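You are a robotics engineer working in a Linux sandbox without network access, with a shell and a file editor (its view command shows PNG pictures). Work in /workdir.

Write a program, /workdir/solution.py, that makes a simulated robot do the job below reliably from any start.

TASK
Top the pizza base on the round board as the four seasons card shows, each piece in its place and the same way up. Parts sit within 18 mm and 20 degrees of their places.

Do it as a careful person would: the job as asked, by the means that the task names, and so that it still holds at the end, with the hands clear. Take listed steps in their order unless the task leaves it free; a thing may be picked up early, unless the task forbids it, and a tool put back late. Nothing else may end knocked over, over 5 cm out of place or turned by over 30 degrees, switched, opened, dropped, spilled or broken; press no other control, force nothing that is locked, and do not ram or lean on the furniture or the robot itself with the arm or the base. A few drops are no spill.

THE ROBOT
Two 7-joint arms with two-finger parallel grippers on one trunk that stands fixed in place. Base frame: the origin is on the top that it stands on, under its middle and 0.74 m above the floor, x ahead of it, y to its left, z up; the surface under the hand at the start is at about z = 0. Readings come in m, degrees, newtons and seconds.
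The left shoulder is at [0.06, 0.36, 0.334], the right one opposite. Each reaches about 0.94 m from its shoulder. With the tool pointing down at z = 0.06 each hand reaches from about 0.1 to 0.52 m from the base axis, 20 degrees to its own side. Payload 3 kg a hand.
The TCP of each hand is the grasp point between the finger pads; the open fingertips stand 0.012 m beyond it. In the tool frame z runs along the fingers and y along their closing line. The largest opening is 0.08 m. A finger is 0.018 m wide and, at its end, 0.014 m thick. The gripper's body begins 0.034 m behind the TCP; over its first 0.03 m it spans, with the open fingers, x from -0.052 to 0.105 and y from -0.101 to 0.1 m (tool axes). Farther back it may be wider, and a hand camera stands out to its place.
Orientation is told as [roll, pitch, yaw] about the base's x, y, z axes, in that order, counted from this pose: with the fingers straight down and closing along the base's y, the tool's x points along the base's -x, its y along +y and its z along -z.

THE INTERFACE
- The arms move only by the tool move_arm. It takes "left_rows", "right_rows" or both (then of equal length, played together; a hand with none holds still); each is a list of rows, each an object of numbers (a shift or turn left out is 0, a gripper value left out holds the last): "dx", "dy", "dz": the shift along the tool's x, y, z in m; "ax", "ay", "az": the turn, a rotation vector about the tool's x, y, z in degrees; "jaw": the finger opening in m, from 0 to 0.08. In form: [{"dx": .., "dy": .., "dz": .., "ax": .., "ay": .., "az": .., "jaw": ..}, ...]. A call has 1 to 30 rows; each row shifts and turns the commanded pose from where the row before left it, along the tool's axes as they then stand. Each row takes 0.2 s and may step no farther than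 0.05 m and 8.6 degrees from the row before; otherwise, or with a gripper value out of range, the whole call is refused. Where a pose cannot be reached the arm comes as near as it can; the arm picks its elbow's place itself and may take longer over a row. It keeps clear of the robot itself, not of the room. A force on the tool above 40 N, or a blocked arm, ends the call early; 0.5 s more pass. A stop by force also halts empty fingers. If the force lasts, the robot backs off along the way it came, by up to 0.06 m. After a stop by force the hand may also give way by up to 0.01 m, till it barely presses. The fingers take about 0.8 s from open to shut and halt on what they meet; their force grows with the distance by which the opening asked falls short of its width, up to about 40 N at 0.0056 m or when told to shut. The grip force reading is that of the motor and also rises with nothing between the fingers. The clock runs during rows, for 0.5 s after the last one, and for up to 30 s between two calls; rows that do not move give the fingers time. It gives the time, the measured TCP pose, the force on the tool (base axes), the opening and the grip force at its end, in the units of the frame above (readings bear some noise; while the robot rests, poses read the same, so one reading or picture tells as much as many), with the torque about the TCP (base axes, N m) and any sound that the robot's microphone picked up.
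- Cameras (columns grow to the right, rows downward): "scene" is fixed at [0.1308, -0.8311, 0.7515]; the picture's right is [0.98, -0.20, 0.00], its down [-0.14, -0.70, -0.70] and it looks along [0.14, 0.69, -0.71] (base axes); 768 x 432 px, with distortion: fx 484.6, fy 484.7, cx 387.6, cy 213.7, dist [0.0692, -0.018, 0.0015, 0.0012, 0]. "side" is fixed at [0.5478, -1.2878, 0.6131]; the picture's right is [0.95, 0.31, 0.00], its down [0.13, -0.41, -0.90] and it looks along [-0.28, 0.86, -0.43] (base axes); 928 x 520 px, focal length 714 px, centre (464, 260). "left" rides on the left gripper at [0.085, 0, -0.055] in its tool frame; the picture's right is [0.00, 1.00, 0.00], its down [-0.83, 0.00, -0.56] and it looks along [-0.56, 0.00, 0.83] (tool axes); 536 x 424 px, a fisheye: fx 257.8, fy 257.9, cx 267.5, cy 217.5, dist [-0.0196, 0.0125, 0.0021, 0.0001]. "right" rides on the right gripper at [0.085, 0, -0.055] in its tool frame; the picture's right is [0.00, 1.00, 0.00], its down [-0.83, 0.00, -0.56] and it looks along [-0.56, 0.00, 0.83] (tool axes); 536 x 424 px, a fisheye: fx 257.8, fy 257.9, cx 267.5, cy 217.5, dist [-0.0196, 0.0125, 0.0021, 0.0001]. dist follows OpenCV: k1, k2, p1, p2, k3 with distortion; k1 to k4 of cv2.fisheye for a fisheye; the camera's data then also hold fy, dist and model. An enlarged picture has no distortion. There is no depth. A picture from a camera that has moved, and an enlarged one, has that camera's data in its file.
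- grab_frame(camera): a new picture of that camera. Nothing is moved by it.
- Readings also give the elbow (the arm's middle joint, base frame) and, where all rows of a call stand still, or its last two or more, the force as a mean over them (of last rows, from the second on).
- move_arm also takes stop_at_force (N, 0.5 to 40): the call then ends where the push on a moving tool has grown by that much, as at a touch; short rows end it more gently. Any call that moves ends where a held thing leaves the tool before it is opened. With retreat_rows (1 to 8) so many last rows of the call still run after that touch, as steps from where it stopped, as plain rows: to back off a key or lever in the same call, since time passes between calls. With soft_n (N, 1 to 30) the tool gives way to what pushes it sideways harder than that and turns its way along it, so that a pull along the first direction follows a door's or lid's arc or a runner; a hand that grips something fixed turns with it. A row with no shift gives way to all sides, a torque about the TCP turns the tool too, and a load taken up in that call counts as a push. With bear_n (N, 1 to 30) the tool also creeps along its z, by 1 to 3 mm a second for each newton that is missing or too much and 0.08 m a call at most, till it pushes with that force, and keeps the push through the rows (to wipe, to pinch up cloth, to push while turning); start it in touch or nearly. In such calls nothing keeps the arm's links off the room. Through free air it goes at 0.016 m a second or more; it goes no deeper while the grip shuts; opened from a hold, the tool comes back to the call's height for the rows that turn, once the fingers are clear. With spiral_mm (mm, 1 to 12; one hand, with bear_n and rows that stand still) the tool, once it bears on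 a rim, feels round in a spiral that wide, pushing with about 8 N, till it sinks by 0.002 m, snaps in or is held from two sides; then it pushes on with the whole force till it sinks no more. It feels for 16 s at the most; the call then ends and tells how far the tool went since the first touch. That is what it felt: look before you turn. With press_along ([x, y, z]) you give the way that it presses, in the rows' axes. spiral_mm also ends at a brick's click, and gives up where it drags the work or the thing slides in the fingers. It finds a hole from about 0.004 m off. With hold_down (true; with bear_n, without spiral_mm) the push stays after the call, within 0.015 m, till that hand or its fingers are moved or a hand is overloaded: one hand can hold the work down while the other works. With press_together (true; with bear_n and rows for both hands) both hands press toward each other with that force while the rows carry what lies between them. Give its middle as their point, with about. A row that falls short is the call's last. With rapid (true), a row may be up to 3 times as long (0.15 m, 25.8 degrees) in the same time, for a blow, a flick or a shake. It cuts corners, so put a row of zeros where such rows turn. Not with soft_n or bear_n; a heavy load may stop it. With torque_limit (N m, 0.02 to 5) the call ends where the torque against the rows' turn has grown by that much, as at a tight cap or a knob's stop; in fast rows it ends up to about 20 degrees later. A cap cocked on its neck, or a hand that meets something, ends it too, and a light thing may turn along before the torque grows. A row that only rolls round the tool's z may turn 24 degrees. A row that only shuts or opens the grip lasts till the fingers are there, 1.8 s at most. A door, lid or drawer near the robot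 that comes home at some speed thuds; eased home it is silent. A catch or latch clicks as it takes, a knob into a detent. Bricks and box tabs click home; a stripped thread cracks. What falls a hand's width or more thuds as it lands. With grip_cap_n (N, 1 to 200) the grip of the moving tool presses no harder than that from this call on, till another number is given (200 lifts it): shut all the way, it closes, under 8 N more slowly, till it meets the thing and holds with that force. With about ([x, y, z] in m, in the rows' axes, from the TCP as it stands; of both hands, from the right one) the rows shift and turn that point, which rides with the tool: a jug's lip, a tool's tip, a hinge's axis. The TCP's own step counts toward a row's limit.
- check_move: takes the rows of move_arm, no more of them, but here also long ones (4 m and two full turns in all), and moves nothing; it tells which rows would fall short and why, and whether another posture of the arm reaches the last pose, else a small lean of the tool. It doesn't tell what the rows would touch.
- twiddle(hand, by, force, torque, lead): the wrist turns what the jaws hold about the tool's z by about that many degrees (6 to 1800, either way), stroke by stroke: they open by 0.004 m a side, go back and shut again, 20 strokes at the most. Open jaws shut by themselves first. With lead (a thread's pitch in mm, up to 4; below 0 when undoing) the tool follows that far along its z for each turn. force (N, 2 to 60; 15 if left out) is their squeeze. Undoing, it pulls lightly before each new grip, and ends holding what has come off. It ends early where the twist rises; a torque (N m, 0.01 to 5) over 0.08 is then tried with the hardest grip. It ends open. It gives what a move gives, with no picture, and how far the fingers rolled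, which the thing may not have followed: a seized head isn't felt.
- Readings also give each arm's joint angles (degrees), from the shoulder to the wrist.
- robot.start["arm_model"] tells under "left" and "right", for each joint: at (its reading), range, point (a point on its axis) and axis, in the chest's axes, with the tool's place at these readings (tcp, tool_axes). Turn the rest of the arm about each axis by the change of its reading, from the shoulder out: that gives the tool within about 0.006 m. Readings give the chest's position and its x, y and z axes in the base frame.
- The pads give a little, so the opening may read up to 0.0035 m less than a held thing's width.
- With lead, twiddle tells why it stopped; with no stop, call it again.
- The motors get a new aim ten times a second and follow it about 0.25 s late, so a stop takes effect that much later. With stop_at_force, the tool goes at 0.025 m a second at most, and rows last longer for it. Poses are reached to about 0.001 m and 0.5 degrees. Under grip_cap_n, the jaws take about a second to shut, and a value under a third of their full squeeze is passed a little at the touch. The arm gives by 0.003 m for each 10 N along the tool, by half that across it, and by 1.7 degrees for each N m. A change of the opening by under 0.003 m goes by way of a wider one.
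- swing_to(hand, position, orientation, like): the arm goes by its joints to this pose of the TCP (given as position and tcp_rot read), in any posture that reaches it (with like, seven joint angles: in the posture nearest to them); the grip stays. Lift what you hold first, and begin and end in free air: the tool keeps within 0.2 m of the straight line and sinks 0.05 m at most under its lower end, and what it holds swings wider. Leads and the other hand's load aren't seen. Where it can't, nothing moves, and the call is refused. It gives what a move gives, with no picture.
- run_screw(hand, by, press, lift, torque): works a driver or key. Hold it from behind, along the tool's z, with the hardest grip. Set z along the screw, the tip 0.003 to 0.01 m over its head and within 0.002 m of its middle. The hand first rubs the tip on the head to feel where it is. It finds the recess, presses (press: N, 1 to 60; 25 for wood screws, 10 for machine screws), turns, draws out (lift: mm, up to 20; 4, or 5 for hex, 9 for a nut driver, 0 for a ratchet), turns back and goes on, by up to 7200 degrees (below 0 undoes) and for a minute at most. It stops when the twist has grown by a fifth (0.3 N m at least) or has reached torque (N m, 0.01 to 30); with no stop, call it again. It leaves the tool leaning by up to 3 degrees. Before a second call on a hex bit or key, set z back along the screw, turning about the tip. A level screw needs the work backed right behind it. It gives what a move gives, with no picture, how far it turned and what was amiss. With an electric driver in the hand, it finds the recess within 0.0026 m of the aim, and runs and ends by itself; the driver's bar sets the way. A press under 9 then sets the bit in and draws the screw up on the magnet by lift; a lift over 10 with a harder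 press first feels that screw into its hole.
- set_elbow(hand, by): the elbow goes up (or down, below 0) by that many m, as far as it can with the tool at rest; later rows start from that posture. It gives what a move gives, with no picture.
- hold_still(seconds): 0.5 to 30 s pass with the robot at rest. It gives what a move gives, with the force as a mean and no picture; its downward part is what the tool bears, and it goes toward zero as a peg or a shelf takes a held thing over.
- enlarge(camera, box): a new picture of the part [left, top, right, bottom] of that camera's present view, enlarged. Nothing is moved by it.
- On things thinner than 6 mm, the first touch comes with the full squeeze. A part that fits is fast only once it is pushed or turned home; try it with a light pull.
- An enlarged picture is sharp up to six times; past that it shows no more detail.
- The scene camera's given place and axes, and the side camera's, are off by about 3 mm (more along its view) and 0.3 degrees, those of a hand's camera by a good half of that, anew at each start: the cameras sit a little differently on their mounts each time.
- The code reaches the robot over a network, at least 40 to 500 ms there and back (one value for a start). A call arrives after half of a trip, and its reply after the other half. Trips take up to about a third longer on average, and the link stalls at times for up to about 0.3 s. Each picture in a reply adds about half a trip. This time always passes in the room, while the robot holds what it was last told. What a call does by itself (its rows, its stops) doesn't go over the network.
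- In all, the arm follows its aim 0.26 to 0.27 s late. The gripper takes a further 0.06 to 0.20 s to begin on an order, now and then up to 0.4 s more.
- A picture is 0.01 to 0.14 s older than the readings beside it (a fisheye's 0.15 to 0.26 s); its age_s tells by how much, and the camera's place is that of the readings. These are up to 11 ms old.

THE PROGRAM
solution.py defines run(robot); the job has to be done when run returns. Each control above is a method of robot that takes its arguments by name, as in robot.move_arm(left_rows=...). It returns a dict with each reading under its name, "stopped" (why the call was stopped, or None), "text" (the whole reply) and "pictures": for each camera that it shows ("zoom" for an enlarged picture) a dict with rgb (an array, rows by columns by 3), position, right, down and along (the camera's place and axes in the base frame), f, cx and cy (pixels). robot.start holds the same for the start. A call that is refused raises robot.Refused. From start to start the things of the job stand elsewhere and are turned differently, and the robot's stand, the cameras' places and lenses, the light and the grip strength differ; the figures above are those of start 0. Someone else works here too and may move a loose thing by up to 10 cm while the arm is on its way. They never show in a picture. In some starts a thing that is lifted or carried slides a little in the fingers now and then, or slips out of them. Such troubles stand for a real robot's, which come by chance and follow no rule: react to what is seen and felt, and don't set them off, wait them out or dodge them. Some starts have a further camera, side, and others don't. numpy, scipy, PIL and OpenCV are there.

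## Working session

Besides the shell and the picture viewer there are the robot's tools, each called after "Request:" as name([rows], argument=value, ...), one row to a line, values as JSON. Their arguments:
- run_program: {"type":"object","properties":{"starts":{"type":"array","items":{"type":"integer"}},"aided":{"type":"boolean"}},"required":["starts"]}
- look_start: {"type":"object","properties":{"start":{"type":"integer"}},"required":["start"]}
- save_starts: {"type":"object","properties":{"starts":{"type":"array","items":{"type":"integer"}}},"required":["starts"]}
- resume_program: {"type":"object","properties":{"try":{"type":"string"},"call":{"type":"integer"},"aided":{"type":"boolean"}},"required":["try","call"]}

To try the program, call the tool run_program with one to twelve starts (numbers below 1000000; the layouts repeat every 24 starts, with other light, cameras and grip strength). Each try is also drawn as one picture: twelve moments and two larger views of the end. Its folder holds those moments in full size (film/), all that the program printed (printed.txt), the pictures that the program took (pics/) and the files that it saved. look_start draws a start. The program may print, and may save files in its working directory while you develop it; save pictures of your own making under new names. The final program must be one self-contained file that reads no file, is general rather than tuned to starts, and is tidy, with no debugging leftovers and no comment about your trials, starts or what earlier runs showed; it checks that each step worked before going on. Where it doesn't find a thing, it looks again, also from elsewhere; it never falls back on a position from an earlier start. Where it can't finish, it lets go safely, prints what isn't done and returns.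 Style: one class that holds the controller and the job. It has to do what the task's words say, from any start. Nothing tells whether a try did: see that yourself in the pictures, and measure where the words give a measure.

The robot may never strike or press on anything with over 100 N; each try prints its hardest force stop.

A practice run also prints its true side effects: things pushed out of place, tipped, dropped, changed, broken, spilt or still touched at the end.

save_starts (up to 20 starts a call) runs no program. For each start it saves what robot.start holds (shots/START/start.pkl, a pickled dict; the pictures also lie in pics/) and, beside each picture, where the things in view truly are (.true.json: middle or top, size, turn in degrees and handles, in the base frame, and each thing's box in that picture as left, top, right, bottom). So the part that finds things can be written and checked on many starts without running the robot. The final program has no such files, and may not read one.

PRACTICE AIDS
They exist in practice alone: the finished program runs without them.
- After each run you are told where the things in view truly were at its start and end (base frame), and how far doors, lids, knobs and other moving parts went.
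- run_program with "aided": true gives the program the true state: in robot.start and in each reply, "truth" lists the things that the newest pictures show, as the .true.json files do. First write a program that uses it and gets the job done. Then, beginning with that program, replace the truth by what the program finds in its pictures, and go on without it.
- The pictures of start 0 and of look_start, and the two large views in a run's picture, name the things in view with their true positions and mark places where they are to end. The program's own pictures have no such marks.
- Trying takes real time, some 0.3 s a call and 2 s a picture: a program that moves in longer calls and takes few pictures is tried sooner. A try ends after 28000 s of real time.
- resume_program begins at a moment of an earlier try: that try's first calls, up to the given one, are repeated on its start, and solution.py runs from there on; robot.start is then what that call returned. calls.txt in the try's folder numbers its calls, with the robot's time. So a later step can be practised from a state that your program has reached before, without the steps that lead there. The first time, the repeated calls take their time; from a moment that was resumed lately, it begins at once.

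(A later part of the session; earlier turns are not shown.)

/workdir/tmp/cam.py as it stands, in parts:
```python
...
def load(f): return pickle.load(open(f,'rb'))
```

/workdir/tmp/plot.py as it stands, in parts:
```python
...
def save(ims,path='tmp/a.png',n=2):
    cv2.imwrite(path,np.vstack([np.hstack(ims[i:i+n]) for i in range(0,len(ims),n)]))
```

Request:
run_program(starts=[313,314,315,316,317,318,319,320,321,322,323,324])

```text
start 313: the program ran to its end; ended at 547 s after 324 calls; force stops 0; side effects: none; picture: runs/064_start313/film.png
truly, at the start (base frame, m): mozzarella slice middle [0.258, -0.457, 0.015], turned -99.0 degrees; sausage slice middle [0.324, -0.467, 0.014], turned -62.0 degrees; sausage slice middle [0.389, -0.477, 0.014], turned -25.0 degrees; sausage slice middle [0.454, -0.487, 0.014], turned 12.0 degrees; mozzarella slice middle [0.174, 0.112, 0.015], turned -31.0 degrees; black olive middle [0.24, 0.111, 0.017], turned 6.0 degrees; black olive middle [0.306, 0.109, 0.017], turned 43.0 degrees; black olive middle [0.372, 0.108, 0.017], turned 80.0 degrees; mozzarella slice middle [0.169, 0.048, 0.015], turned 29.0 degrees; mushroom cap middle [0.235, 0.047, 0.016], turned 66.0 degrees; mushroom cap middle [0.301, 0.046, 0.016], turned 103.0 degrees; mushroom cap middle [0.367, 0.044, 0.016], turned 140.0 degrees; mozzarella slice middle [0.271, -0.394, 0.015], turned 81.0 degrees; tomato half middle [0.336, -0.404, 0.016], turned 118.0 degrees; tomato half middle [0.402, -0.414, 0.016], turned 155.0 degrees; tomato half middle [0.467, -0.424, 0.016], turned -168.0 degrees
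truly, at the end (base frame, m): mozzarella slice middle [0.388, -0.22, 0.027], turned -135.0 degrees; sausage slice middle [0.443, -0.213, 0.026], turned -36.0 degrees; sausage slice middle [0.421, -0.251, 0.026], turned -61.0 degrees; sausage slice middle [0.381, -0.272, 0.026], turned 88.0 degrees; mozzarella slice middle [0.388, -0.151, 0.027], turned -55.0 degrees; black olive middle [0.444, -0.157, 0.029], turned -92.0 degrees; black olive middle [0.383, -0.095, 0.029], turned -90.0 degrees; black olive middle [0.42, -0.12, 0.029], turned 90.0 degrees; mozzarella slice middle [0.325, -0.154, 0.027], turned 157.0 degrees; mushroom cap middle [0.267, -0.16, 0.028], turned 85.0 degrees; mushroom cap middle [0.291, -0.12, 0.028], turned 64.0 degrees; mushroom cap middle [0.331, -0.096, 0.028], turned 41.0 degrees; mozzarella slice middle [0.324, -0.22, 0.027], turned 52.0 degrees; tomato half middle [0.295, -0.25, 0.028], turned 150.0 degrees; tomato half middle [0.331, -0.272, 0.028], turned 162.0 degrees; tomato half middle [0.27, -0.213, 0.028], turned -169.0 degrees
Setback: the sausage is no longer under the hand.
All 16 pieces lie in their places.

start 314: the program ran to its end; ended at 483 s after 290 calls; force stops 0; side effects: none; picture: runs/064_start314/film.png
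truly, at the start (base frame, m): mozzarella slice middle [0.266, -0.486, 0.015], turned -88.0 degrees; sausage slice middle [0.332, -0.484, 0.014], turned -51.0 degrees; sausage slice middle [0.398, -0.481, 0.014], turned -14.0 degrees; sausage slice middle [0.464, -0.479, 0.014], turned 23.0 degrees; mozzarella slice middle [0.283, 0.108, 0.015], turned -28.0 degrees; black olive middle [0.349, 0.111, 0.017], turned 9.0 degrees; black olive middle [0.415, 0.113, 0.017], turned 46.0 degrees; black olive middle [0.481, 0.116, 0.017], turned 83.0 degrees; mozzarella slice middle [0.283, 0.044, 0.015], turned 32.0 degrees; mushroom cap middle [0.349, 0.047, 0.016], turned 69.0 degrees; mushroom cap middle [0.415, 0.049, 0.016], turned 106.0 degrees; mushroom cap middle [0.48, 0.052, 0.016], turned 143.0 degrees; mozzarella slice middle [0.267, -0.422, 0.015], turned 92.0 degrees; tomato half middle [0.333, -0.419, 0.016], turned 129.0 degrees; tomato half middle [0.399, -0.417, 0.016], turned 166.0 degrees; tomato half middle [0.465, -0.415, 0.016], turned -157.0 degrees
truly, at the end (base frame, m): mozzarella slice middle [0.39, -0.216, 0.027], turned -133.0 degrees; sausage slice middle [0.382, -0.267, 0.026], turned 29.0 degrees; sausage slice middle [0.421, -0.247, 0.026], turned -50.0 degrees; sausage slice middle [0.445, -0.21, 0.026], turned 35.0 degrees; mozzarella slice middle [0.389, -0.154, 0.027], turned -29.0 degrees; black olive middle [0.383, -0.098, 0.029], turned -89.0 degrees; black olive middle [0.42, -0.123, 0.029], turned -90.0 degrees; black olive middle [0.44, -0.159, 0.029], turned 88.0 degrees; mozzarella slice middle [0.324, -0.152, 0.027], turned 33.0 degrees; mushroom cap middle [0.293, -0.121, 0.028], turned 34.0 degrees; mushroom cap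 middle [0.33, -0.1, 0.028], turned 3.0 degrees; mushroom cap middle [0.268, -0.159, 0.028], turned 160.0 degrees; mozzarella slice middle [0.325, -0.218, 0.027], turned 72.0 degrees; tomato half middle [0.298, -0.249, 0.028], turned 162.0 degrees; tomato half middle [0.331, -0.271, 0.028], turned 167.0 degrees; tomato half middle [0.271, -0.211, 0.028], turned -157.0 degrees
All 16 pieces lie in their places.

start 315: the program ran to its end; ended at 474 s after 288 calls; force stops 0; side effects: none; picture: runs/064_start315/film.png
truly, at the start (base frame, m): mozzarella slice middle [0.24, -0.484, 0.015], turned -82.0 degrees; sausage slice middle [0.306, -0.475, 0.014], turned -45.0 degrees; sausage slice middle [0.371, -0.466, 0.014], turned -8.0 degrees; sausage slice middle [0.437, -0.457, 0.014], turned 29.0 degrees; mozzarella slice middle [0.277, 0.115, 0.015], turned -35.0 degrees; black olive middle [0.343, 0.109, 0.017], turned 2.0 degrees; black olive middle [0.409, 0.104, 0.017], turned 39.0 degrees; black olive middle [0.474, 0.098, 0.017], turned 76.0 degrees; mozzarella slice middle [0.269, 0.052, 0.015], turned 25.0 degrees; mushroom cap middle [0.334, 0.046, 0.016], turned 62.0 degrees; mushroom cap middle [0.4, 0.04, 0.016], turned 99.0 degrees; mushroom cap middle [0.466, 0.035, 0.016], turned 136.0 degrees; mozzarella slice middle [0.235, -0.42, 0.015], turned 98.0 degrees; tomato half middle [0.3, -0.411, 0.016], turned 135.0 degrees; tomato half middle [0.365, -0.402, 0.016], turned 172.0 degrees; tomato half middle [0.431, -0.393, 0.016], turned -151.0 degrees
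truly, at the end (base frame, m): mozzarella slice middle [0.388, -0.217, 0.027], turned -126.0 degrees; sausage slice middle [0.445, -0.211, 0.026], turned -25.0 degrees; sausage slice middle [0.383, -0.267, 0.026], turned 69.0 degrees; sausage slice middle [0.421, -0.249, 0.026], turned -7.0 degrees; mozzarella slice middle [0.387, -0.151, 0.027], turned -36.0 degrees; black olive middle [0.384, -0.097, 0.029], turned -89.0 degrees; black olive middle [0.42, -0.119, 0.029], turned -92.0 degrees; black olive middle [0.441, -0.157, 0.029], turned 87.0 degrees; mozzarella slice middle [0.326, -0.151, 0.027], turned 25.0 degrees; mushroom cap middle [0.293, -0.123, 0.028], turned 27.0 degrees; mushroom cap middle [0.328, -0.102, 0.028], turned -5.0 degrees; mushroom cap middle [0.27, -0.159, 0.028], turned 153.0 degrees; mozzarella slice middle [0.324, -0.217, 0.027], turned 73.0 degrees; tomato half middle [0.295, -0.248, 0.028], turned 168.0 degrees; tomato half middle [0.331, -0.269, 0.028], turned -179.0 degrees; tomato half middle [0.271, -0.212, 0.028], turned -154.0 degrees
All 16 pieces lie in their places.

start 316: the program ran to its end; ended at 569 s after 327 calls; force stops 0; side effects: none; picture: runs/064_start316/film.png
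truly, at the start (base frame, m): mozzarella slice middle [0.23, -0.485, 0.015], turned -90.0 degrees; sausage slice middle [0.296, -0.484, 0.014], turned -53.0 degrees; sausage slice middle [0.362, -0.484, 0.014], turned -16.0 degrees; sausage slice middle [0.428, -0.484, 0.014], turned 21.0 degrees; mozzarella slice middle [0.248, 0.099, 0.015], turned -27.0 degrees; black olive middle [0.314, 0.103, 0.017], turned 10.0 degrees; black olive middle [0.38, 0.106, 0.017], turned 47.0 degrees; black olive middle [0.446, 0.109, 0.017], turned 84.0 degrees; mozzarella slice middle [0.248, 0.035, 0.015], turned 33.0 degrees; mushroom cap middle [0.314, 0.039, 0.016], turned 70.0 degrees; mushroom cap middle [0.38, 0.042, 0.016], turned 107.0 degrees; mushroom cap middle [0.446, 0.045, 0.016], turned 144.0 degrees; mozzarella slice middle [0.233, -0.421, 0.015], turned 90.0 degrees; tomato half middle [0.299, -0.42, 0.016], turned 127.0 degrees; tomato half middle [0.365, -0.42, 0.016], turned 164.0 degrees; tomato half middle [0.431, -0.42, 0.016], turned -159.0 degrees
truly, at the end (base frame, m): mozzarella slice middle [0.388, -0.22, 0.027], turned -129.0 degrees; sausage slice middle [0.445, -0.214, 0.026], turned -32.0 degrees; sausage slice middle [0.383, -0.273, 0.026], turned 61.0 degrees; sausage slice middle [0.419, -0.251, 0.026], turned -14.0 degrees; mozzarella slice middle [0.389, -0.156, 0.027], turned -29.0 degrees; black olive middle [0.444, -0.161, 0.029], turned -91.0 degrees; black olive middle [0.422, -0.126, 0.029], turned -94.0 degrees; black olive middle [0.382, -0.097, 0.029], turned 91.0 degrees; mozzarella slice middle [0.324, -0.154, 0.027], turned 34.0 degrees; mushroom cap middle [0.29, -0.122, 0.028], turned 36.0 degrees; mushroom cap middle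 [0.33, -0.097, 0.028], turned 8.0 degrees; mushroom cap middle [0.267, -0.162, 0.028], turned 164.0 degrees; mozzarella slice middle [0.321, -0.221, 0.027], turned 69.0 degrees; tomato half middle [0.294, -0.25, 0.028], turned 160.0 degrees; tomato half middle [0.329, -0.276, 0.028], turned 136.0 degrees; tomato half middle [0.27, -0.214, 0.028], turned -162.0 degrees
All 16 pieces lie in their places.

start 317: the program ran to its end; ended at 523 s after 331 calls; force stops 0; side effects: none; picture: runs/064_start317/film.png
truly, at the start (base frame, m): mozzarella slice middle [0.264, -0.471, 0.015], turned -91.0 degrees; sausage slice middle [0.33, -0.471, 0.014], turned -54.0 degrees; sausage slice middle [0.396, -0.472, 0.014], turned -17.0 degrees; sausage slice middle [0.462, -0.473, 0.014], turned 20.0 degrees; mozzarella slice middle [0.25, 0.112, 0.015], turned -33.0 degrees; black olive middle [0.316, 0.108, 0.017], turned 4.0 degrees; black olive middle [0.382, 0.104, 0.017], turned 41.0 degrees; black olive middle [0.448, 0.1, 0.017], turned 78.0 degrees; mozzarella slice middle [0.243, 0.048, 0.015], turned 27.0 degrees; mushroom cap middle [0.309, 0.044, 0.016], turned 64.0 degrees; mushroom cap middle [0.375, 0.04, 0.016], turned 101.0 degrees; mushroom cap middle [0.441, 0.037, 0.016], turned 138.0 degrees; mozzarella slice middle [0.268, -0.407, 0.015], turned 89.0 degrees; tomato half middle [0.334, -0.407, 0.016], turned 126.0 degrees; tomato half middle [0.4, -0.408, 0.016], turned 163.0 degrees; tomato half middle [0.466, -0.409, 0.016], turned -160.0 degrees
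truly, at the end (base frame, m): mozzarella slice middle [0.389, -0.217, 0.027], turned -135.0 degrees; sausage slice middle [0.387, -0.269, 0.026], turned 30.0 degrees; sausage slice middle [0.423, -0.246, 0.026], turned -53.0 degrees; sausage slice middle [0.442, -0.213, 0.026], turned 41.0 degrees; mozzarella slice middle [0.388, -0.148, 0.027], turned -13.0 degrees; black olive middle [0.446, -0.154, 0.029], turned -89.0 degrees; black olive middle [0.387, -0.092, 0.029], turned -91.0 degrees; black olive middle [0.424, -0.122, 0.029], turned 88.0 degrees; mozzarella slice middle [0.324, -0.149, 0.027], turned 28.0 degrees; mushroom cap middle [0.297, -0.119, 0.028], turned 29.0 degrees; mushroom cap middle [0.332, -0.094, 0.028], turned -2.0 degrees; mushroom cap middle [0.273, -0.159, 0.028], turned 152.0 degrees; mozzarella slice middle [0.327, -0.215, 0.027], turned 38.0 degrees; tomato half middle [0.294, -0.245, 0.028], turned 158.0 degrees; tomato half middle [0.335, -0.269, 0.028], turned 168.0 degrees; tomato half middle [0.272, -0.209, 0.028], turned -164.0 degrees
Setback: the mozzarella is no longer under the hand.
All 16 pieces lie in their places.

start 318: the program ran to its end; ended at 576 s after 301 calls; force stops 0; side effects: none; picture: runs/064_start318/film.png
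truly, at the start (base frame, m): mozzarella slice middle [0.261, -0.46, 0.015], turned -94.0 degrees; sausage slice middle [0.327, -0.465, 0.014], turned -57.0 degrees; sausage slice middle [0.393, -0.47, 0.014], turned -20.0 degrees; sausage slice middle [0.459, -0.475, 0.014], turned 17.0 degrees; mozzarella slice middle [0.277, 0.107, 0.015], turned -31.0 degrees; black olive middle [0.343, 0.105, 0.017], turned 6.0 degrees; black olive middle [0.409, 0.104, 0.017], turned 43.0 degrees; black olive middle [0.475, 0.102, 0.017], turned 80.0 degrees; mozzarella slice middle [0.272, 0.043, 0.015], turned 29.0 degrees; mushroom cap middle [0.338, 0.042, 0.016], turned 66.0 degrees; mushroom cap middle [0.404, 0.04, 0.016], turned 103.0 degrees; mushroom cap middle [0.47, 0.038, 0.016], turned 140.0 degrees; mozzarella slice middle [0.269, -0.396, 0.015], turned 86.0 degrees; tomato half middle [0.335, -0.401, 0.016], turned 123.0 degrees; tomato half middle [0.401, -0.406, 0.016], turned 160.0 degrees; tomato half middle [0.466, -0.411, 0.016], turned -163.0 degrees
truly, at the end (base frame, m): mozzarella slice middle [0.39, -0.216, 0.027], turned -130.0 degrees; sausage slice middle [0.385, -0.265, 0.026], turned 31.0 degrees; sausage slice middle [0.422, -0.248, 0.026], turned -56.0 degrees; sausage slice middle [0.446, -0.209, 0.026], turned 29.0 degrees; mozzarella slice middle [0.391, -0.153, 0.027], turned -32.0 degrees; black olive middle [0.383, -0.096, 0.029], turned -90.0 degrees; black olive middle [0.417, -0.118, 0.029], turned -91.0 degrees; black olive middle [0.443, -0.159, 0.029], turned 92.0 degrees; mozzarella slice middle [0.321, -0.156, 0.027], turned 43.0 degrees; mushroom cap middle [0.295, -0.122, 0.028], turned 31.0 degrees; mushroom cap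 middle [0.329, -0.099, 0.028], turned 0.0 degrees; mushroom cap middle [0.271, -0.161, 0.028], turned 160.0 degrees; mozzarella slice middle [0.325, -0.216, 0.027], turned 54.0 degrees; tomato half middle [0.296, -0.247, 0.028], turned 155.0 degrees; tomato half middle [0.334, -0.271, 0.028], turned 168.0 degrees; tomato half middle [0.271, -0.209, 0.028], turned -168.0 degrees
Setback: the mozzarella slipped from the fingers.
All 16 pieces lie in their places.

start 319: the program ran to its end; ended at 648 s after 311 calls; force stops 0; side effects: none; picture: runs/064_start319/film.png
truly, at the start (base frame, m): mozzarella slice middle [0.263, -0.48, 0.015], turned -91.0 degrees; sausage slice middle [0.329, -0.481, 0.014], turned -54.0 degrees; sausage slice middle [0.395, -0.482, 0.014], turned -17.0 degrees; sausage slice middle [0.461, -0.484, 0.014], turned 20.0 degrees; mozzarella slice middle [0.243, 0.086, 0.015], turned -28.0 degrees; black olive middle [0.309, 0.088, 0.017], turned 9.0 degrees; black olive middle [0.375, 0.09, 0.017], turned 46.0 degrees; black olive middle [0.441, 0.092, 0.017], turned 83.0 degrees; mozzarella slice middle [0.242, 0.022, 0.015], turned 32.0 degrees; mushroom cap middle [0.308, 0.024, 0.016], turned 69.0 degrees; mushroom cap middle [0.374, 0.026, 0.016], turned 106.0 degrees; mushroom cap middle [0.44, 0.028, 0.016], turned 143.0 degrees; mozzarella slice middle [0.267, -0.416, 0.015], turned 89.0 degrees; tomato half middle [0.333, -0.417, 0.016], turned 126.0 degrees; tomato half middle [0.399, -0.419, 0.016], turned 163.0 degrees; tomato half middle [0.465, -0.42, 0.016], turned -160.0 degrees
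truly, at the end (base frame, m): mozzarella slice middle [0.389, -0.217, 0.027], turned -136.0 degrees; sausage slice middle [0.382, -0.264, 0.026], turned 26.0 degrees; sausage slice middle [0.42, -0.248, 0.026], turned -53.0 degrees; sausage slice middle [0.444, -0.211, 0.026], turned 32.0 degrees; mozzarella slice middle [0.388, -0.155, 0.027], turned -30.0 degrees; black olive middle [0.44, -0.159, 0.029], turned -93.0 degrees; black olive middle [0.383, -0.1, 0.029], turned -88.0 degrees; black olive middle [0.42, -0.121, 0.029], turned 89.0 degrees; mozzarella slice middle [0.325, -0.154, 0.027], turned 32.0 degrees; mushroom cap middle [0.291, -0.121, 0.028], turned 36.0 degrees; mushroom cap middle [0.329, -0.097, 0.028], turned 7.0 degrees; mushroom cap middle [0.271, -0.162, 0.028], turned 160.0 degrees; mozzarella slice middle [0.322, -0.216, 0.027], turned 49.0 degrees; tomato half middle [0.291, -0.25, 0.028], turned 158.0 degrees; tomato half middle [0.33, -0.27, 0.028], turned 179.0 degrees; tomato half middle [0.272, -0.212, 0.028], turned -164.0 degrees
All 16 pieces lie in their places.

start 320: the program ran to its end; ended at 576 s after 350 calls; force stops 0; side effects: none; picture: runs/064_start320/film.png
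truly, at the start (base frame, m): mozzarella slice middle [0.283, -0.459, 0.015], turned -90.0 degrees; sausage slice middle [0.349, -0.459, 0.014], turned -53.0 degrees; sausage slice middle [0.415, -0.459, 0.014], turned -16.0 degrees; sausage slice middle [0.481, -0.458, 0.014], turned 21.0 degrees; mozzarella slice middle [0.268, 0.09, 0.015], turned -24.0 degrees; black olive middle [0.334, 0.097, 0.017], turned 13.0 degrees; black olive middle [0.4, 0.104, 0.017], turned 50.0 degrees; black olive middle [0.465, 0.111, 0.017], turned 87.0 degrees; mozzarella slice middle [0.272, 0.026, 0.015], turned 36.0 degrees; mushroom cap middle [0.338, 0.033, 0.016], turned 73.0 degrees; mushroom cap middle [0.403, 0.04, 0.016], turned 110.0 degrees; mushroom cap middle [0.469, 0.047, 0.016], turned 147.0 degrees; mozzarella slice middle [0.286, -0.395, 0.015], turned 90.0 degrees; tomato half middle [0.352, -0.395, 0.016], turned 127.0 degrees; tomato half middle [0.418, -0.395, 0.016], turned 164.0 degrees; tomato half middle [0.484, -0.394, 0.016], turned -159.0 degrees
truly, at the end (base frame, m): mozzarella slice middle [0.388, -0.219, 0.027], turned -129.0 degrees; sausage slice middle [0.382, -0.272, 0.026], turned 23.0 degrees; sausage slice middle [0.418, -0.251, 0.026], turned -52.0 degrees; sausage slice middle [0.443, -0.213, 0.026], turned 30.0 degrees; mozzarella slice middle [0.388, -0.154, 0.027], turned -2.0 degrees; black olive middle [0.383, -0.099, 0.029], turned -89.0 degrees; black olive middle [0.422, -0.12, 0.029], turned -94.0 degrees; black olive middle [0.443, -0.16, 0.029], turned 90.0 degrees; mozzarella slice middle [0.322, -0.154, 0.027], turned 36.0 degrees; mushroom cap middle [0.292, -0.125, 0.028], turned 36.0 degrees; mushroom cap middle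 [0.331, -0.097, 0.028], turned 12.0 degrees; mushroom cap middle [0.27, -0.162, 0.028], turned 162.0 degrees; mozzarella slice middle [0.325, -0.22, 0.027], turned 50.0 degrees; tomato half middle [0.292, -0.25, 0.028], turned 160.0 degrees; tomato half middle [0.329, -0.271, 0.028], turned 126.0 degrees; tomato half middle [0.27, -0.214, 0.028], turned -163.0 degrees
Setback: the mozzarella is no longer under the hand.
Setback: the mozzarella is not where it was seen.
All 16 pieces lie in their places.

start 321: the program ran to its end; ended at 567 s after 297 calls; force stops 0; side effects: none; picture: runs/064_start321/film.png
truly, at the start (base frame, m): mozzarella slice middle [0.267, -0.485, 0.015], turned -91.0 degrees; sausage slice middle [0.333, -0.486, 0.014], turned -54.0 degrees; sausage slice middle [0.399, -0.488, 0.014], turned -17.0 degrees; sausage slice middle [0.465, -0.489, 0.014], turned 20.0 degrees; mozzarella slice middle [0.191, 0.086, 0.015], turned -23.0 degrees; black olive middle [0.257, 0.094, 0.017], turned 14.0 degrees; black olive middle [0.322, 0.102, 0.017], turned 51.0 degrees; black olive middle [0.388, 0.11, 0.017], turned 88.0 degrees; mozzarella slice middle [0.196, 0.022, 0.015], turned 37.0 degrees; mushroom cap middle [0.261, 0.03, 0.016], turned 74.0 degrees; mushroom cap middle [0.327, 0.038, 0.016], turned 111.0 degrees; mushroom cap middle [0.392, 0.046, 0.016], turned 148.0 degrees; mozzarella slice middle [0.271, -0.421, 0.015], turned 89.0 degrees; tomato half middle [0.337, -0.422, 0.016], turned 126.0 degrees; tomato half middle [0.403, -0.424, 0.016], turned 163.0 degrees; tomato half middle [0.469, -0.425, 0.016], turned -160.0 degrees
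truly, at the end (base frame, m): mozzarella slice middle [0.387, -0.217, 0.027], turned -135.0 degrees; sausage slice middle [0.386, -0.27, 0.026], turned 22.0 degrees; sausage slice middle [0.421, -0.251, 0.026], turned -89.0 degrees; sausage slice middle [0.445, -0.212, 0.026], turned 36.0 degrees; mozzarella slice middle [0.388, -0.153, 0.027], turned -2.0 degrees; black olive middle [0.443, -0.161, 0.029], turned 86.0 degrees; black olive middle [0.386, -0.098, 0.029], turned 90.0 degrees; black olive middle [0.421, -0.121, 0.029], turned 92.0 degrees; mozzarella slice middle [0.322, -0.153, 0.027], turned 71.0 degrees; mushroom cap middle [0.291, -0.121, 0.028], turned 36.0 degrees; mushroom cap middle [0.33, -0.095, 0.028], turned 9.0 degrees; mushroom cap middle [0.268, -0.16, 0.028], turned 163.0 degrees; mozzarella slice middle [0.323, -0.219, 0.027], turned 49.0 degrees; tomato half middle [0.292, -0.251, 0.028], turned 146.0 degrees; tomato half middle [0.331, -0.273, 0.028], turned 171.0 degrees; tomato half middle [0.269, -0.211, 0.028], turned -164.0 degrees
All 16 pieces lie in their places.

start 322: the program ran to its end; ended at 10 s after 4 calls; force stops 1, the hardest at 45 N; side effects: none; picture: runs/064_start322/film.png
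truly, at the start (base frame, m): mozzarella slice middle [0.28, -0.464, 0.015], turned -92.0 degrees; sausage slice middle [0.346, -0.466, 0.014], turned -55.0 degrees; sausage slice middle [0.412, -0.468, 0.014], turned -18.0 degrees; sausage slice middle [0.478, -0.47, 0.014], turned 19.0 degrees; mozzarella slice middle [0.189, 0.112, 0.015], turned -33.0 degrees; black olive middle [0.255, 0.108, 0.017], turned 4.0 degrees; black olive middle [0.321, 0.104, 0.017], turned 41.0 degrees; black olive middle [0.387, 0.1, 0.017], turned 78.0 degrees; mozzarella slice middle [0.182, 0.048, 0.015], turned 27.0 degrees; mushroom cap middle [0.248, 0.044, 0.016], turned 64.0 degrees; mushroom cap middle [0.314, 0.04, 0.016], turned 101.0 degrees; mushroom cap middle [0.38, 0.036, 0.016], turned 138.0 degrees; mozzarella slice middle [0.284, -0.4, 0.015], turned 88.0 degrees; tomato half middle [0.35, -0.402, 0.016], turned 125.0 degrees; tomato half middle [0.416, -0.404, 0.016], turned 162.0 degrees; tomato half middle [0.482, -0.406, 0.016], turned -161.0 degrees
truly, at the end (base frame, m): mozzarella slice middle [0.28, -0.464, 0.015], turned -92.0 degrees; sausage slice middle [0.346, -0.466, 0.014], turned -55.0 degrees; sausage slice middle [0.412, -0.468, 0.014], turned -18.0 degrees; sausage slice middle [0.478, -0.47, 0.014], turned 19.0 degrees; mozzarella slice middle [0.189, 0.112, 0.015], turned -33.0 degrees; black olive middle [0.255, 0.108, 0.017], turned 4.0 degrees; black olive middle [0.321, 0.104, 0.017], turned 41.0 degrees; black olive middle [0.387, 0.1, 0.017], turned 78.0 degrees; mozzarella slice middle [0.182, 0.048, 0.015], turned 27.0 degrees; mushroom cap middle [0.248, 0.044, 0.016], turned 64.0 degrees; mushroom cap middle [0.314, 0.04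, 0.016], turned 101.0 degrees; mushroom cap middle [0.38, 0.036, 0.016], turned 138.0 degrees; mozzarella slice middle [0.284, -0.4, 0.015], turned 88.0 degrees; tomato half middle [0.35, -0.402, 0.016], turned 125.0 degrees; tomato half middle [0.416, -0.404, 0.016], turned 162.0 degrees; tomato half middle [0.482, -0.406, 0.016], turned -161.0 degrees
Cannot go on: the left hand did not get there: stopped in row 4 (left hand): the force on the tool passed its limit at 45 N (the readings are from after the stop); the commanded pose is now the measured one.
Not done: no topping was laid.

start 323: the program ran to its end; ended at 618 s after 343 calls; force stops 0; side effects: none; picture: runs/064_start323/film.png
truly, at the start (base frame, m): mozzarella slice middle [0.257, -0.49, 0.015], turned -87.0 degrees; sausage slice middle [0.323, -0.487, 0.014], turned -50.0 degrees; sausage slice middle [0.389, -0.484, 0.014], turned -13.0 degrees; sausage slice middle [0.455, -0.481, 0.014], turned 24.0 degrees; mozzarella slice middle [0.232, 0.116, 0.015], turned -35.0 degrees; black olive middle [0.297, 0.11, 0.017], turned 2.0 degrees; black olive middle [0.363, 0.103, 0.017], turned 39.0 degrees; black olive middle [0.429, 0.097, 0.017], turned 76.0 degrees; mozzarella slice middle [0.223, 0.052, 0.015], turned 25.0 degrees; mushroom cap middle [0.288, 0.046, 0.016], turned 62.0 degrees; mushroom cap middle [0.354, 0.04, 0.016], turned 99.0 degrees; mushroom cap middle [0.42, 0.034, 0.016], turned 136.0 degrees; mozzarella slice middle [0.257, -0.426, 0.015], turned 93.0 degrees; tomato half middle [0.323, -0.423, 0.016], turned 130.0 degrees; tomato half middle [0.389, -0.42, 0.016], turned 167.0 degrees; tomato half middle [0.455, -0.417, 0.016],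 turned -156.0 degrees
truly, at the end (base frame, m): mozzarella slice middle [0.391, -0.218, 0.027], turned -128.0 degrees; sausage slice middle [0.44, -0.21, 0.026], turned -34.0 degrees; sausage slice middle [0.382, -0.267, 0.026], turned 67.0 degrees; sausage slice middle [0.421, -0.248, 0.026], turned -12.0 degrees; mozzarella slice middle [0.39, -0.151, 0.027], turned -5.0 degrees; black olive middle [0.443, -0.157, 0.029], turned 88.0 degrees; black olive middle [0.382, -0.094, 0.029], turned -88.0 degrees; black olive middle [0.422, -0.12, 0.029], turned 84.0 degrees; mozzarella slice middle [0.323, -0.153, 0.027], turned 34.0 degrees; mushroom cap middle [0.292, -0.122, 0.028], turned 171.0 degrees; mushroom cap middle [0.33, -0.096, 0.028], turned -9.0 degrees; mushroom cap middle [0.269, -0.159, 0.028], turned 148.0 degrees; mozzarella slice middle [0.325, -0.218, 0.027], turned 52.0 degrees; tomato half middle [0.295, -0.248, 0.028], turned 162.0 degrees; tomato half middle [0.33, -0.269, 0.028], turned 175.0 degrees; tomato half middle [0.27, -0.211, 0.028], turned -159.0 degrees
Setback: the olive is no longer under the hand.
All 16 pieces lie in their places.

start 324: the program ran to its end; ended at 584 s after 286 calls; force stops 0; side effects: none; picture: runs/064_start324/film.png
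truly, at the start (base frame, m): mozzarella slice middle [0.249, -0.457, 0.015], turned -89.0 degrees; sausage slice middle [0.315, -0.456, 0.014], turned -52.0 degrees; sausage slice middle [0.381, -0.455, 0.014], turned -15.0 degrees; sausage slice middle [0.447, -0.453, 0.014], turned 22.0 degrees; mozzarella slice middle [0.226, 0.095, 0.015], turned -32.0 degrees; black olive middle [0.292, 0.093, 0.017], turned 5.0 degrees; black olive middle [0.358, 0.091, 0.017], turned 42.0 degrees; black olive middle [0.424, 0.088, 0.017], turned 79.0 degrees; mozzarella slice middle [0.221, 0.031, 0.015], turned 28.0 degrees; mushroom cap middle [0.287, 0.029, 0.016], turned 65.0 degrees; mushroom cap middle [0.353, 0.027, 0.016], turned 102.0 degrees; mushroom cap middle [0.419, 0.025, 0.016], turned 139.0 degrees; mozzarella slice middle [0.25, -0.393, 0.015], turned 91.0 degrees; tomato half middle [0.316, -0.392, 0.016], turned 128.0 degrees; tomato half middle [0.382, -0.391, 0.016], turned 165.0 degrees; tomato half middle [0.448, -0.389, 0.016], turned -158.0 degrees
truly, at the end (base frame, m): mozzarella slice middle [0.389, -0.218, 0.027], turned -106.0 degrees; sausage slice middle [0.446, -0.211, 0.026], turned -32.0 degrees; sausage slice middle [0.384, -0.27, 0.026], turned 62.0 degrees; sausage slice middle [0.423, -0.252, 0.026], turned -14.0 degrees; mozzarella slice middle [0.389, -0.154, 0.027], turned -12.0 degrees; black olive middle [0.44, -0.16, 0.029], turned 92.0 degrees; black olive middle [0.383, -0.1, 0.029], turned -91.0 degrees; black olive middle [0.42, -0.12, 0.029], turned 88.0 degrees; mozzarella slice middle [0.326, -0.153, 0.027], turned 30.0 degrees; mushroom cap middle [0.293, -0.123, 0.028], turned 30.0 degrees; mushroom cap middle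 [0.33, -0.102, 0.028], turned 3.0 degrees; mushroom cap middle [0.27, -0.161, 0.028], turned 152.0 degrees; mozzarella slice middle [0.325, -0.219, 0.027], turned 56.0 degrees; tomato half middle [0.293, -0.253, 0.028], turned 160.0 degrees; tomato half middle [0.329, -0.272, 0.028], turned 173.0 degrees; tomato half middle [0.273, -0.214, 0.028], turned -157.0 degrees
All 16 pieces lie in their places.
```

```bash
cd /workdir && ls runs/064_start322 runs/064_start322/* && cat runs/064_start322/calls.txt | cut -c1-600 && cat runs/064_start322/printed.txt
```

```text
runs/064_start322/calls.txt
runs/064_start322/film.png
runs/064_start322/printed.txt
runs/064_start322/solution.py

runs/064_start322:
calls.txt
film
film.png
pics
printed.txt
solution.py

runs/064_start322/film:
00_0s.png
01_0s.png
02_0s.png
03_5s.png
04_5s.png
05_5s.png
06_5s.png
07_5s.png
08_5s.png
09_10s.png
10_10s.png
11_10s.png

runs/064_start322/pics:
000_left.json
000_left.png
000_right.json
000_right.png
000_scene.json
000_scene.png
000_side.json
000_side.png
1 1.4 s move_arm
2 3.7 s move_arm
3 5.4 s move_arm
4 9.7 s move_arm
Cannot go on: the left hand did not get there: stopped in row 4 (left hand): the force on the tool passed its limit at 45 N (the readings are from after the stop); the commanded pose is now the measured one.
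Not done: no topping was laid.
```

View /workdir/runs/064_start322/film.png

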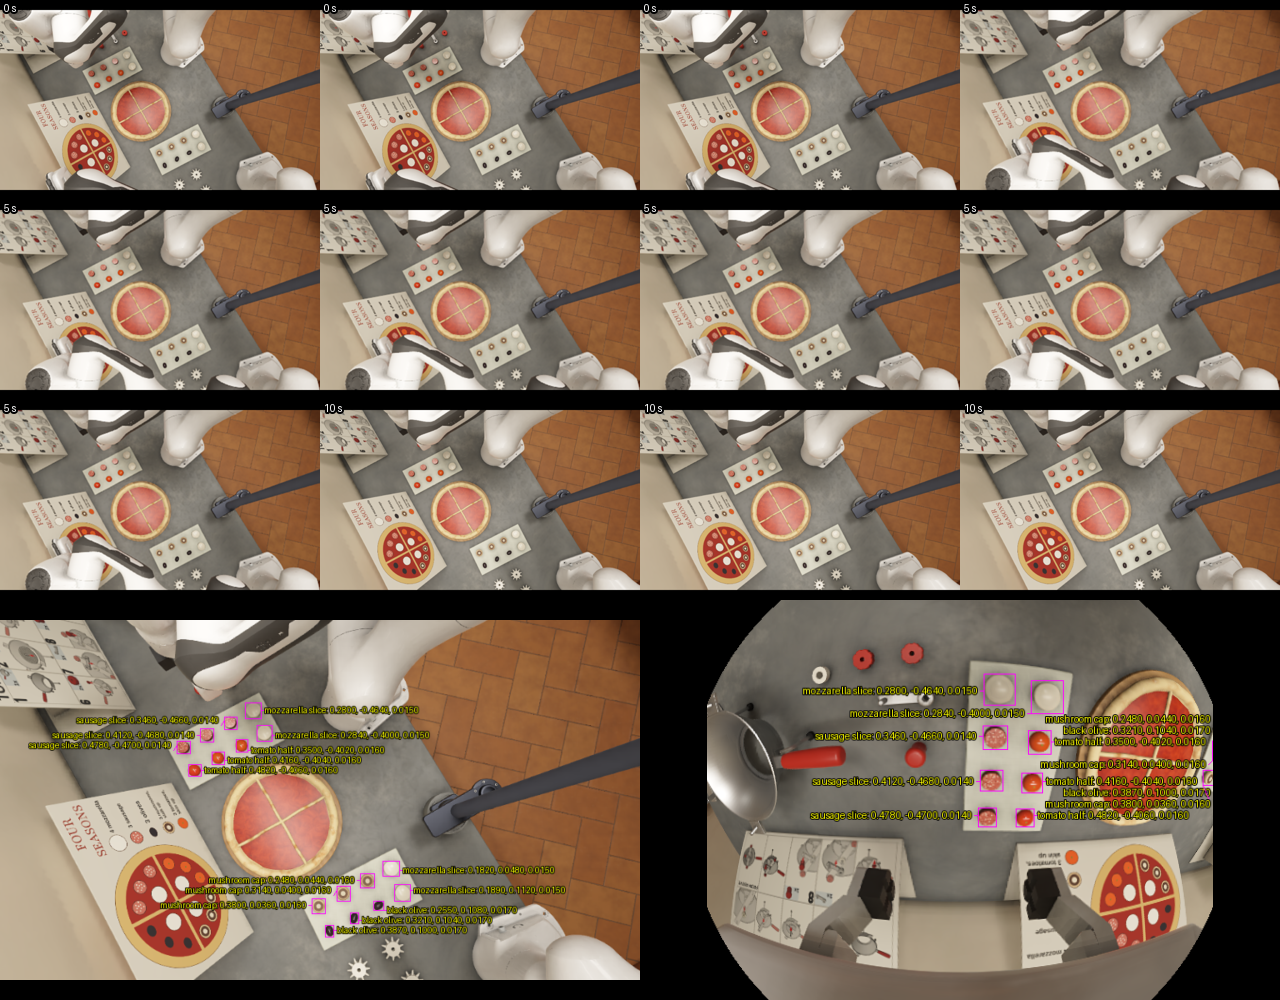

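Request:
save_starts(starts=[322])

```text
shots/322: start.pkl, pics/000_scene.true.json, pics/000_right.true.json, pics/000_left.true.json, pics/000_side.true.json
```

```bash
cd /workdir && python3 -c "
import pickle,glob,numpy as np
for s in ['322']+[str(i) for i in range(24)]:
    d=pickle.load(open(f'shots/{s}/start.pkl','rb'))
    print(s,d['left_position'],d['left_tcp_rot'],d['right_position'],d['right_tcp_rot'])
d=pickle.load(open('shots/322/start.pkl','rb'))
for k,v in d.items():
    if k not in('pictures','arm_model','text'): print(k,v)
"; python3 -c "
from PIL import Image
ims=[Image.open(f'/workdir/runs/064_start322/pics/000_{c}.png') for c in ('scene','side','left')]+[Image.open('/workdir/runs/064_start322/film/04_5s.png')]
print([i.size for i in ims])
W=Image.new('RGB',(1700,1100))
W.paste(ims[0],(0,0));W.paste(ims[1],(770,0));W.paste(ims[2],(0,540));W.paste(ims[3].convert('RGB'),(560,540))
W.save('/workdir/tmp/s322.png')"
```

```text
322 [0.6434, -0.0283, 0.3155] [0.0, 0.0, 0.0] [0.4465, -0.5082, 0.2669] [0.0, 0.0, 0.0]
0 [0.5506, -0.1007, 0.2747] [0.0, 0.0, 0.1] [0.4314, -0.4548, 0.3489] [0.0, 0.0, 0.0]
1 [0.484, -0.0328, 0.3517] [0.0, 0.0, 0.0] [0.464, -0.4872, 0.3033] [0.0, 0.0, 0.0]
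2 [0.525, -0.0605, 0.3529] [0.0, 0.0, 0.0] [0.3518, -0.5325, 0.3425] [0.0, 0.0, 0.0]
3 [0.5569, -0.0498, 0.3012] [0.0, 0.0, 0.0] [0.4446, -0.5037, 0.3114] [0.0, 0.0, 0.0]
4 [0.5562, -0.0754, 0.3527] [0.0, 0.0, 0.0] [0.3576, -0.4152, 0.2752] [0.0, 0.0, 0.0]
5 [0.6338, -0.0303, 0.3336] [0.0, 0.0, 0.0] [0.3924, -0.5227, 0.3357] [0.0, 0.0, 0.0]
6 [0.5501, -0.1039, 0.3542] [0.0, 0.0, 0.0] [0.3601, -0.4465, 0.2765] [0.0, 0.0, 0.0]
7 [0.5332, -0.0325, 0.3326] [0.0, -0.1, 0.0] [0.3253, -0.4814, 0.2993] [0.0, 0.0, 0.1]
8 [0.4774, -0.0868, 0.3585] [0.0, 0.0, 0.0] [0.4226, -0.4384, 0.2835] [0.0, 0.0, 0.0]
9 [0.5275, -0.0619, 0.3035] [0.0, 0.0, 0.1] [0.3296, -0.4972, 0.3126] [0.0, 0.0, 0.0]
10 [0.5542, -0.0796, 0.3419] [0.0, 0.0, 0.0] [0.4328, -0.457, 0.358] [0.0, 0.0, 0.0]
11 [0.5563, -0.018, 0.2691] [0.0, 0.0, 0.0] [0.4616, -0.4882, 0.3195] [0.0, 0.0, 0.0]
12 [0.6057, -0.101, 0.2987] [0.0, -0.1, 0.0] [0.4147, -0.5285, 0.2716] [0.0, 0.0, 0.1]
13 [0.5548, -0.0752, 0.3152] [0.0, 0.0, 0.0] [0.4444, -0.5069, 0.3354] [0.0, 0.0, 0.0]
14 [0.5364, -0.1042, 0.2538] [0.0, 0.0, 0.1] [0.4199, -0.5338, 0.3583] [0.0, 0.0, 0.0]
15 [0.5501, -0.1035, 0.33] [0.0, 0.0, 0.0] [0.3798, -0.4214, 0.3375] [0.0, 0.0, 0.0]
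16 [0.6202, -0.0269, 0.3022] [0.0, 0.0, 0.0] [0.4041, -0.4839, 0.3152] [0.0, 0.0, 0.1]
17 [0.552, -0.0348, 0.2744] [0.0, 0.0, 0.0] [0.323, -0.4922, 0.3042] [0.0, 0.0, 0.0]
18 [0.5688, -0.0517, 0.3581] [0.0, 0.0, 0.1] [0.4411, -0.5175, 0.3192] [0.0, 0.0, 0.0]
19 [0.5672, -0.0171, 0.3576] [0.0, 0.0, 0.0] [0.3557, -0.4883, 0.3042] [0.0, 0.0, 0.0]
20 [0.6426, -0.062, 0.2519] [0.0, 0.0, 0.0] [0.4572, -0.4924, 0.3029] [0.0, 0.0, 0.0]
21 [0.5544, -0.0769, 0.2795] [0.0, 0.0, 0.0] [0.4533, -0.4958, 0.3033] [0.0, 0.0, 0.0]
22 [0.5514, -0.0692, 0.3278] [0.0, 0.0, 0.0] [0.3934, -0.5447, 0.2542] [0.0, 0.0, 0.0]
23 [0.555, -0.0711, 0.2978] [0.0, 0.0, 0.0] [0.412, -0.553, 0.3579] [0.0, 0.0, 0.0]
stopped None
t 0.0
left_position [0.6434, -0.0283, 0.3155]
left_tcp_rot [0.0, 0.0, 0.0]
left_contact_force [0.3, 0.5, -0.5]
left_moment [0.01, -0.02, 0.01]
left_finger_gap 0.0801
left_grip_force 0.0
left_joint angles [28.8, 28.7, 6.3, 80.9, -3.2, 70.6, 35.4]
left_elbow [0.2509, 0.2429, 0.5722]
right_position [0.4465, -0.5082, 0.2669]
right_tcp_rot [0.0, 0.0, 0.0]
right_contact_force [0.3, -0.4, -0.1]
right_moment [0.01, -0.03, -0.03]
right_finger_gap 0.08
right_grip_force 0.1
right_joint angles [-22.6, -18.2, 1.6, 148.6, 0.7, 49.6, -21.5]
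right_elbow [0.0411, -0.3494, 0.6563]
chest position [-0.0, 0.0001, 0.3339]
chest axes [[1.0, 0.0004, 0.0], [-0.0004, 1.0, 0.0], [0.0, 0.0, 1.0]]
[(768, 432), (928, 520), (536, 424), (640, 400)]
```

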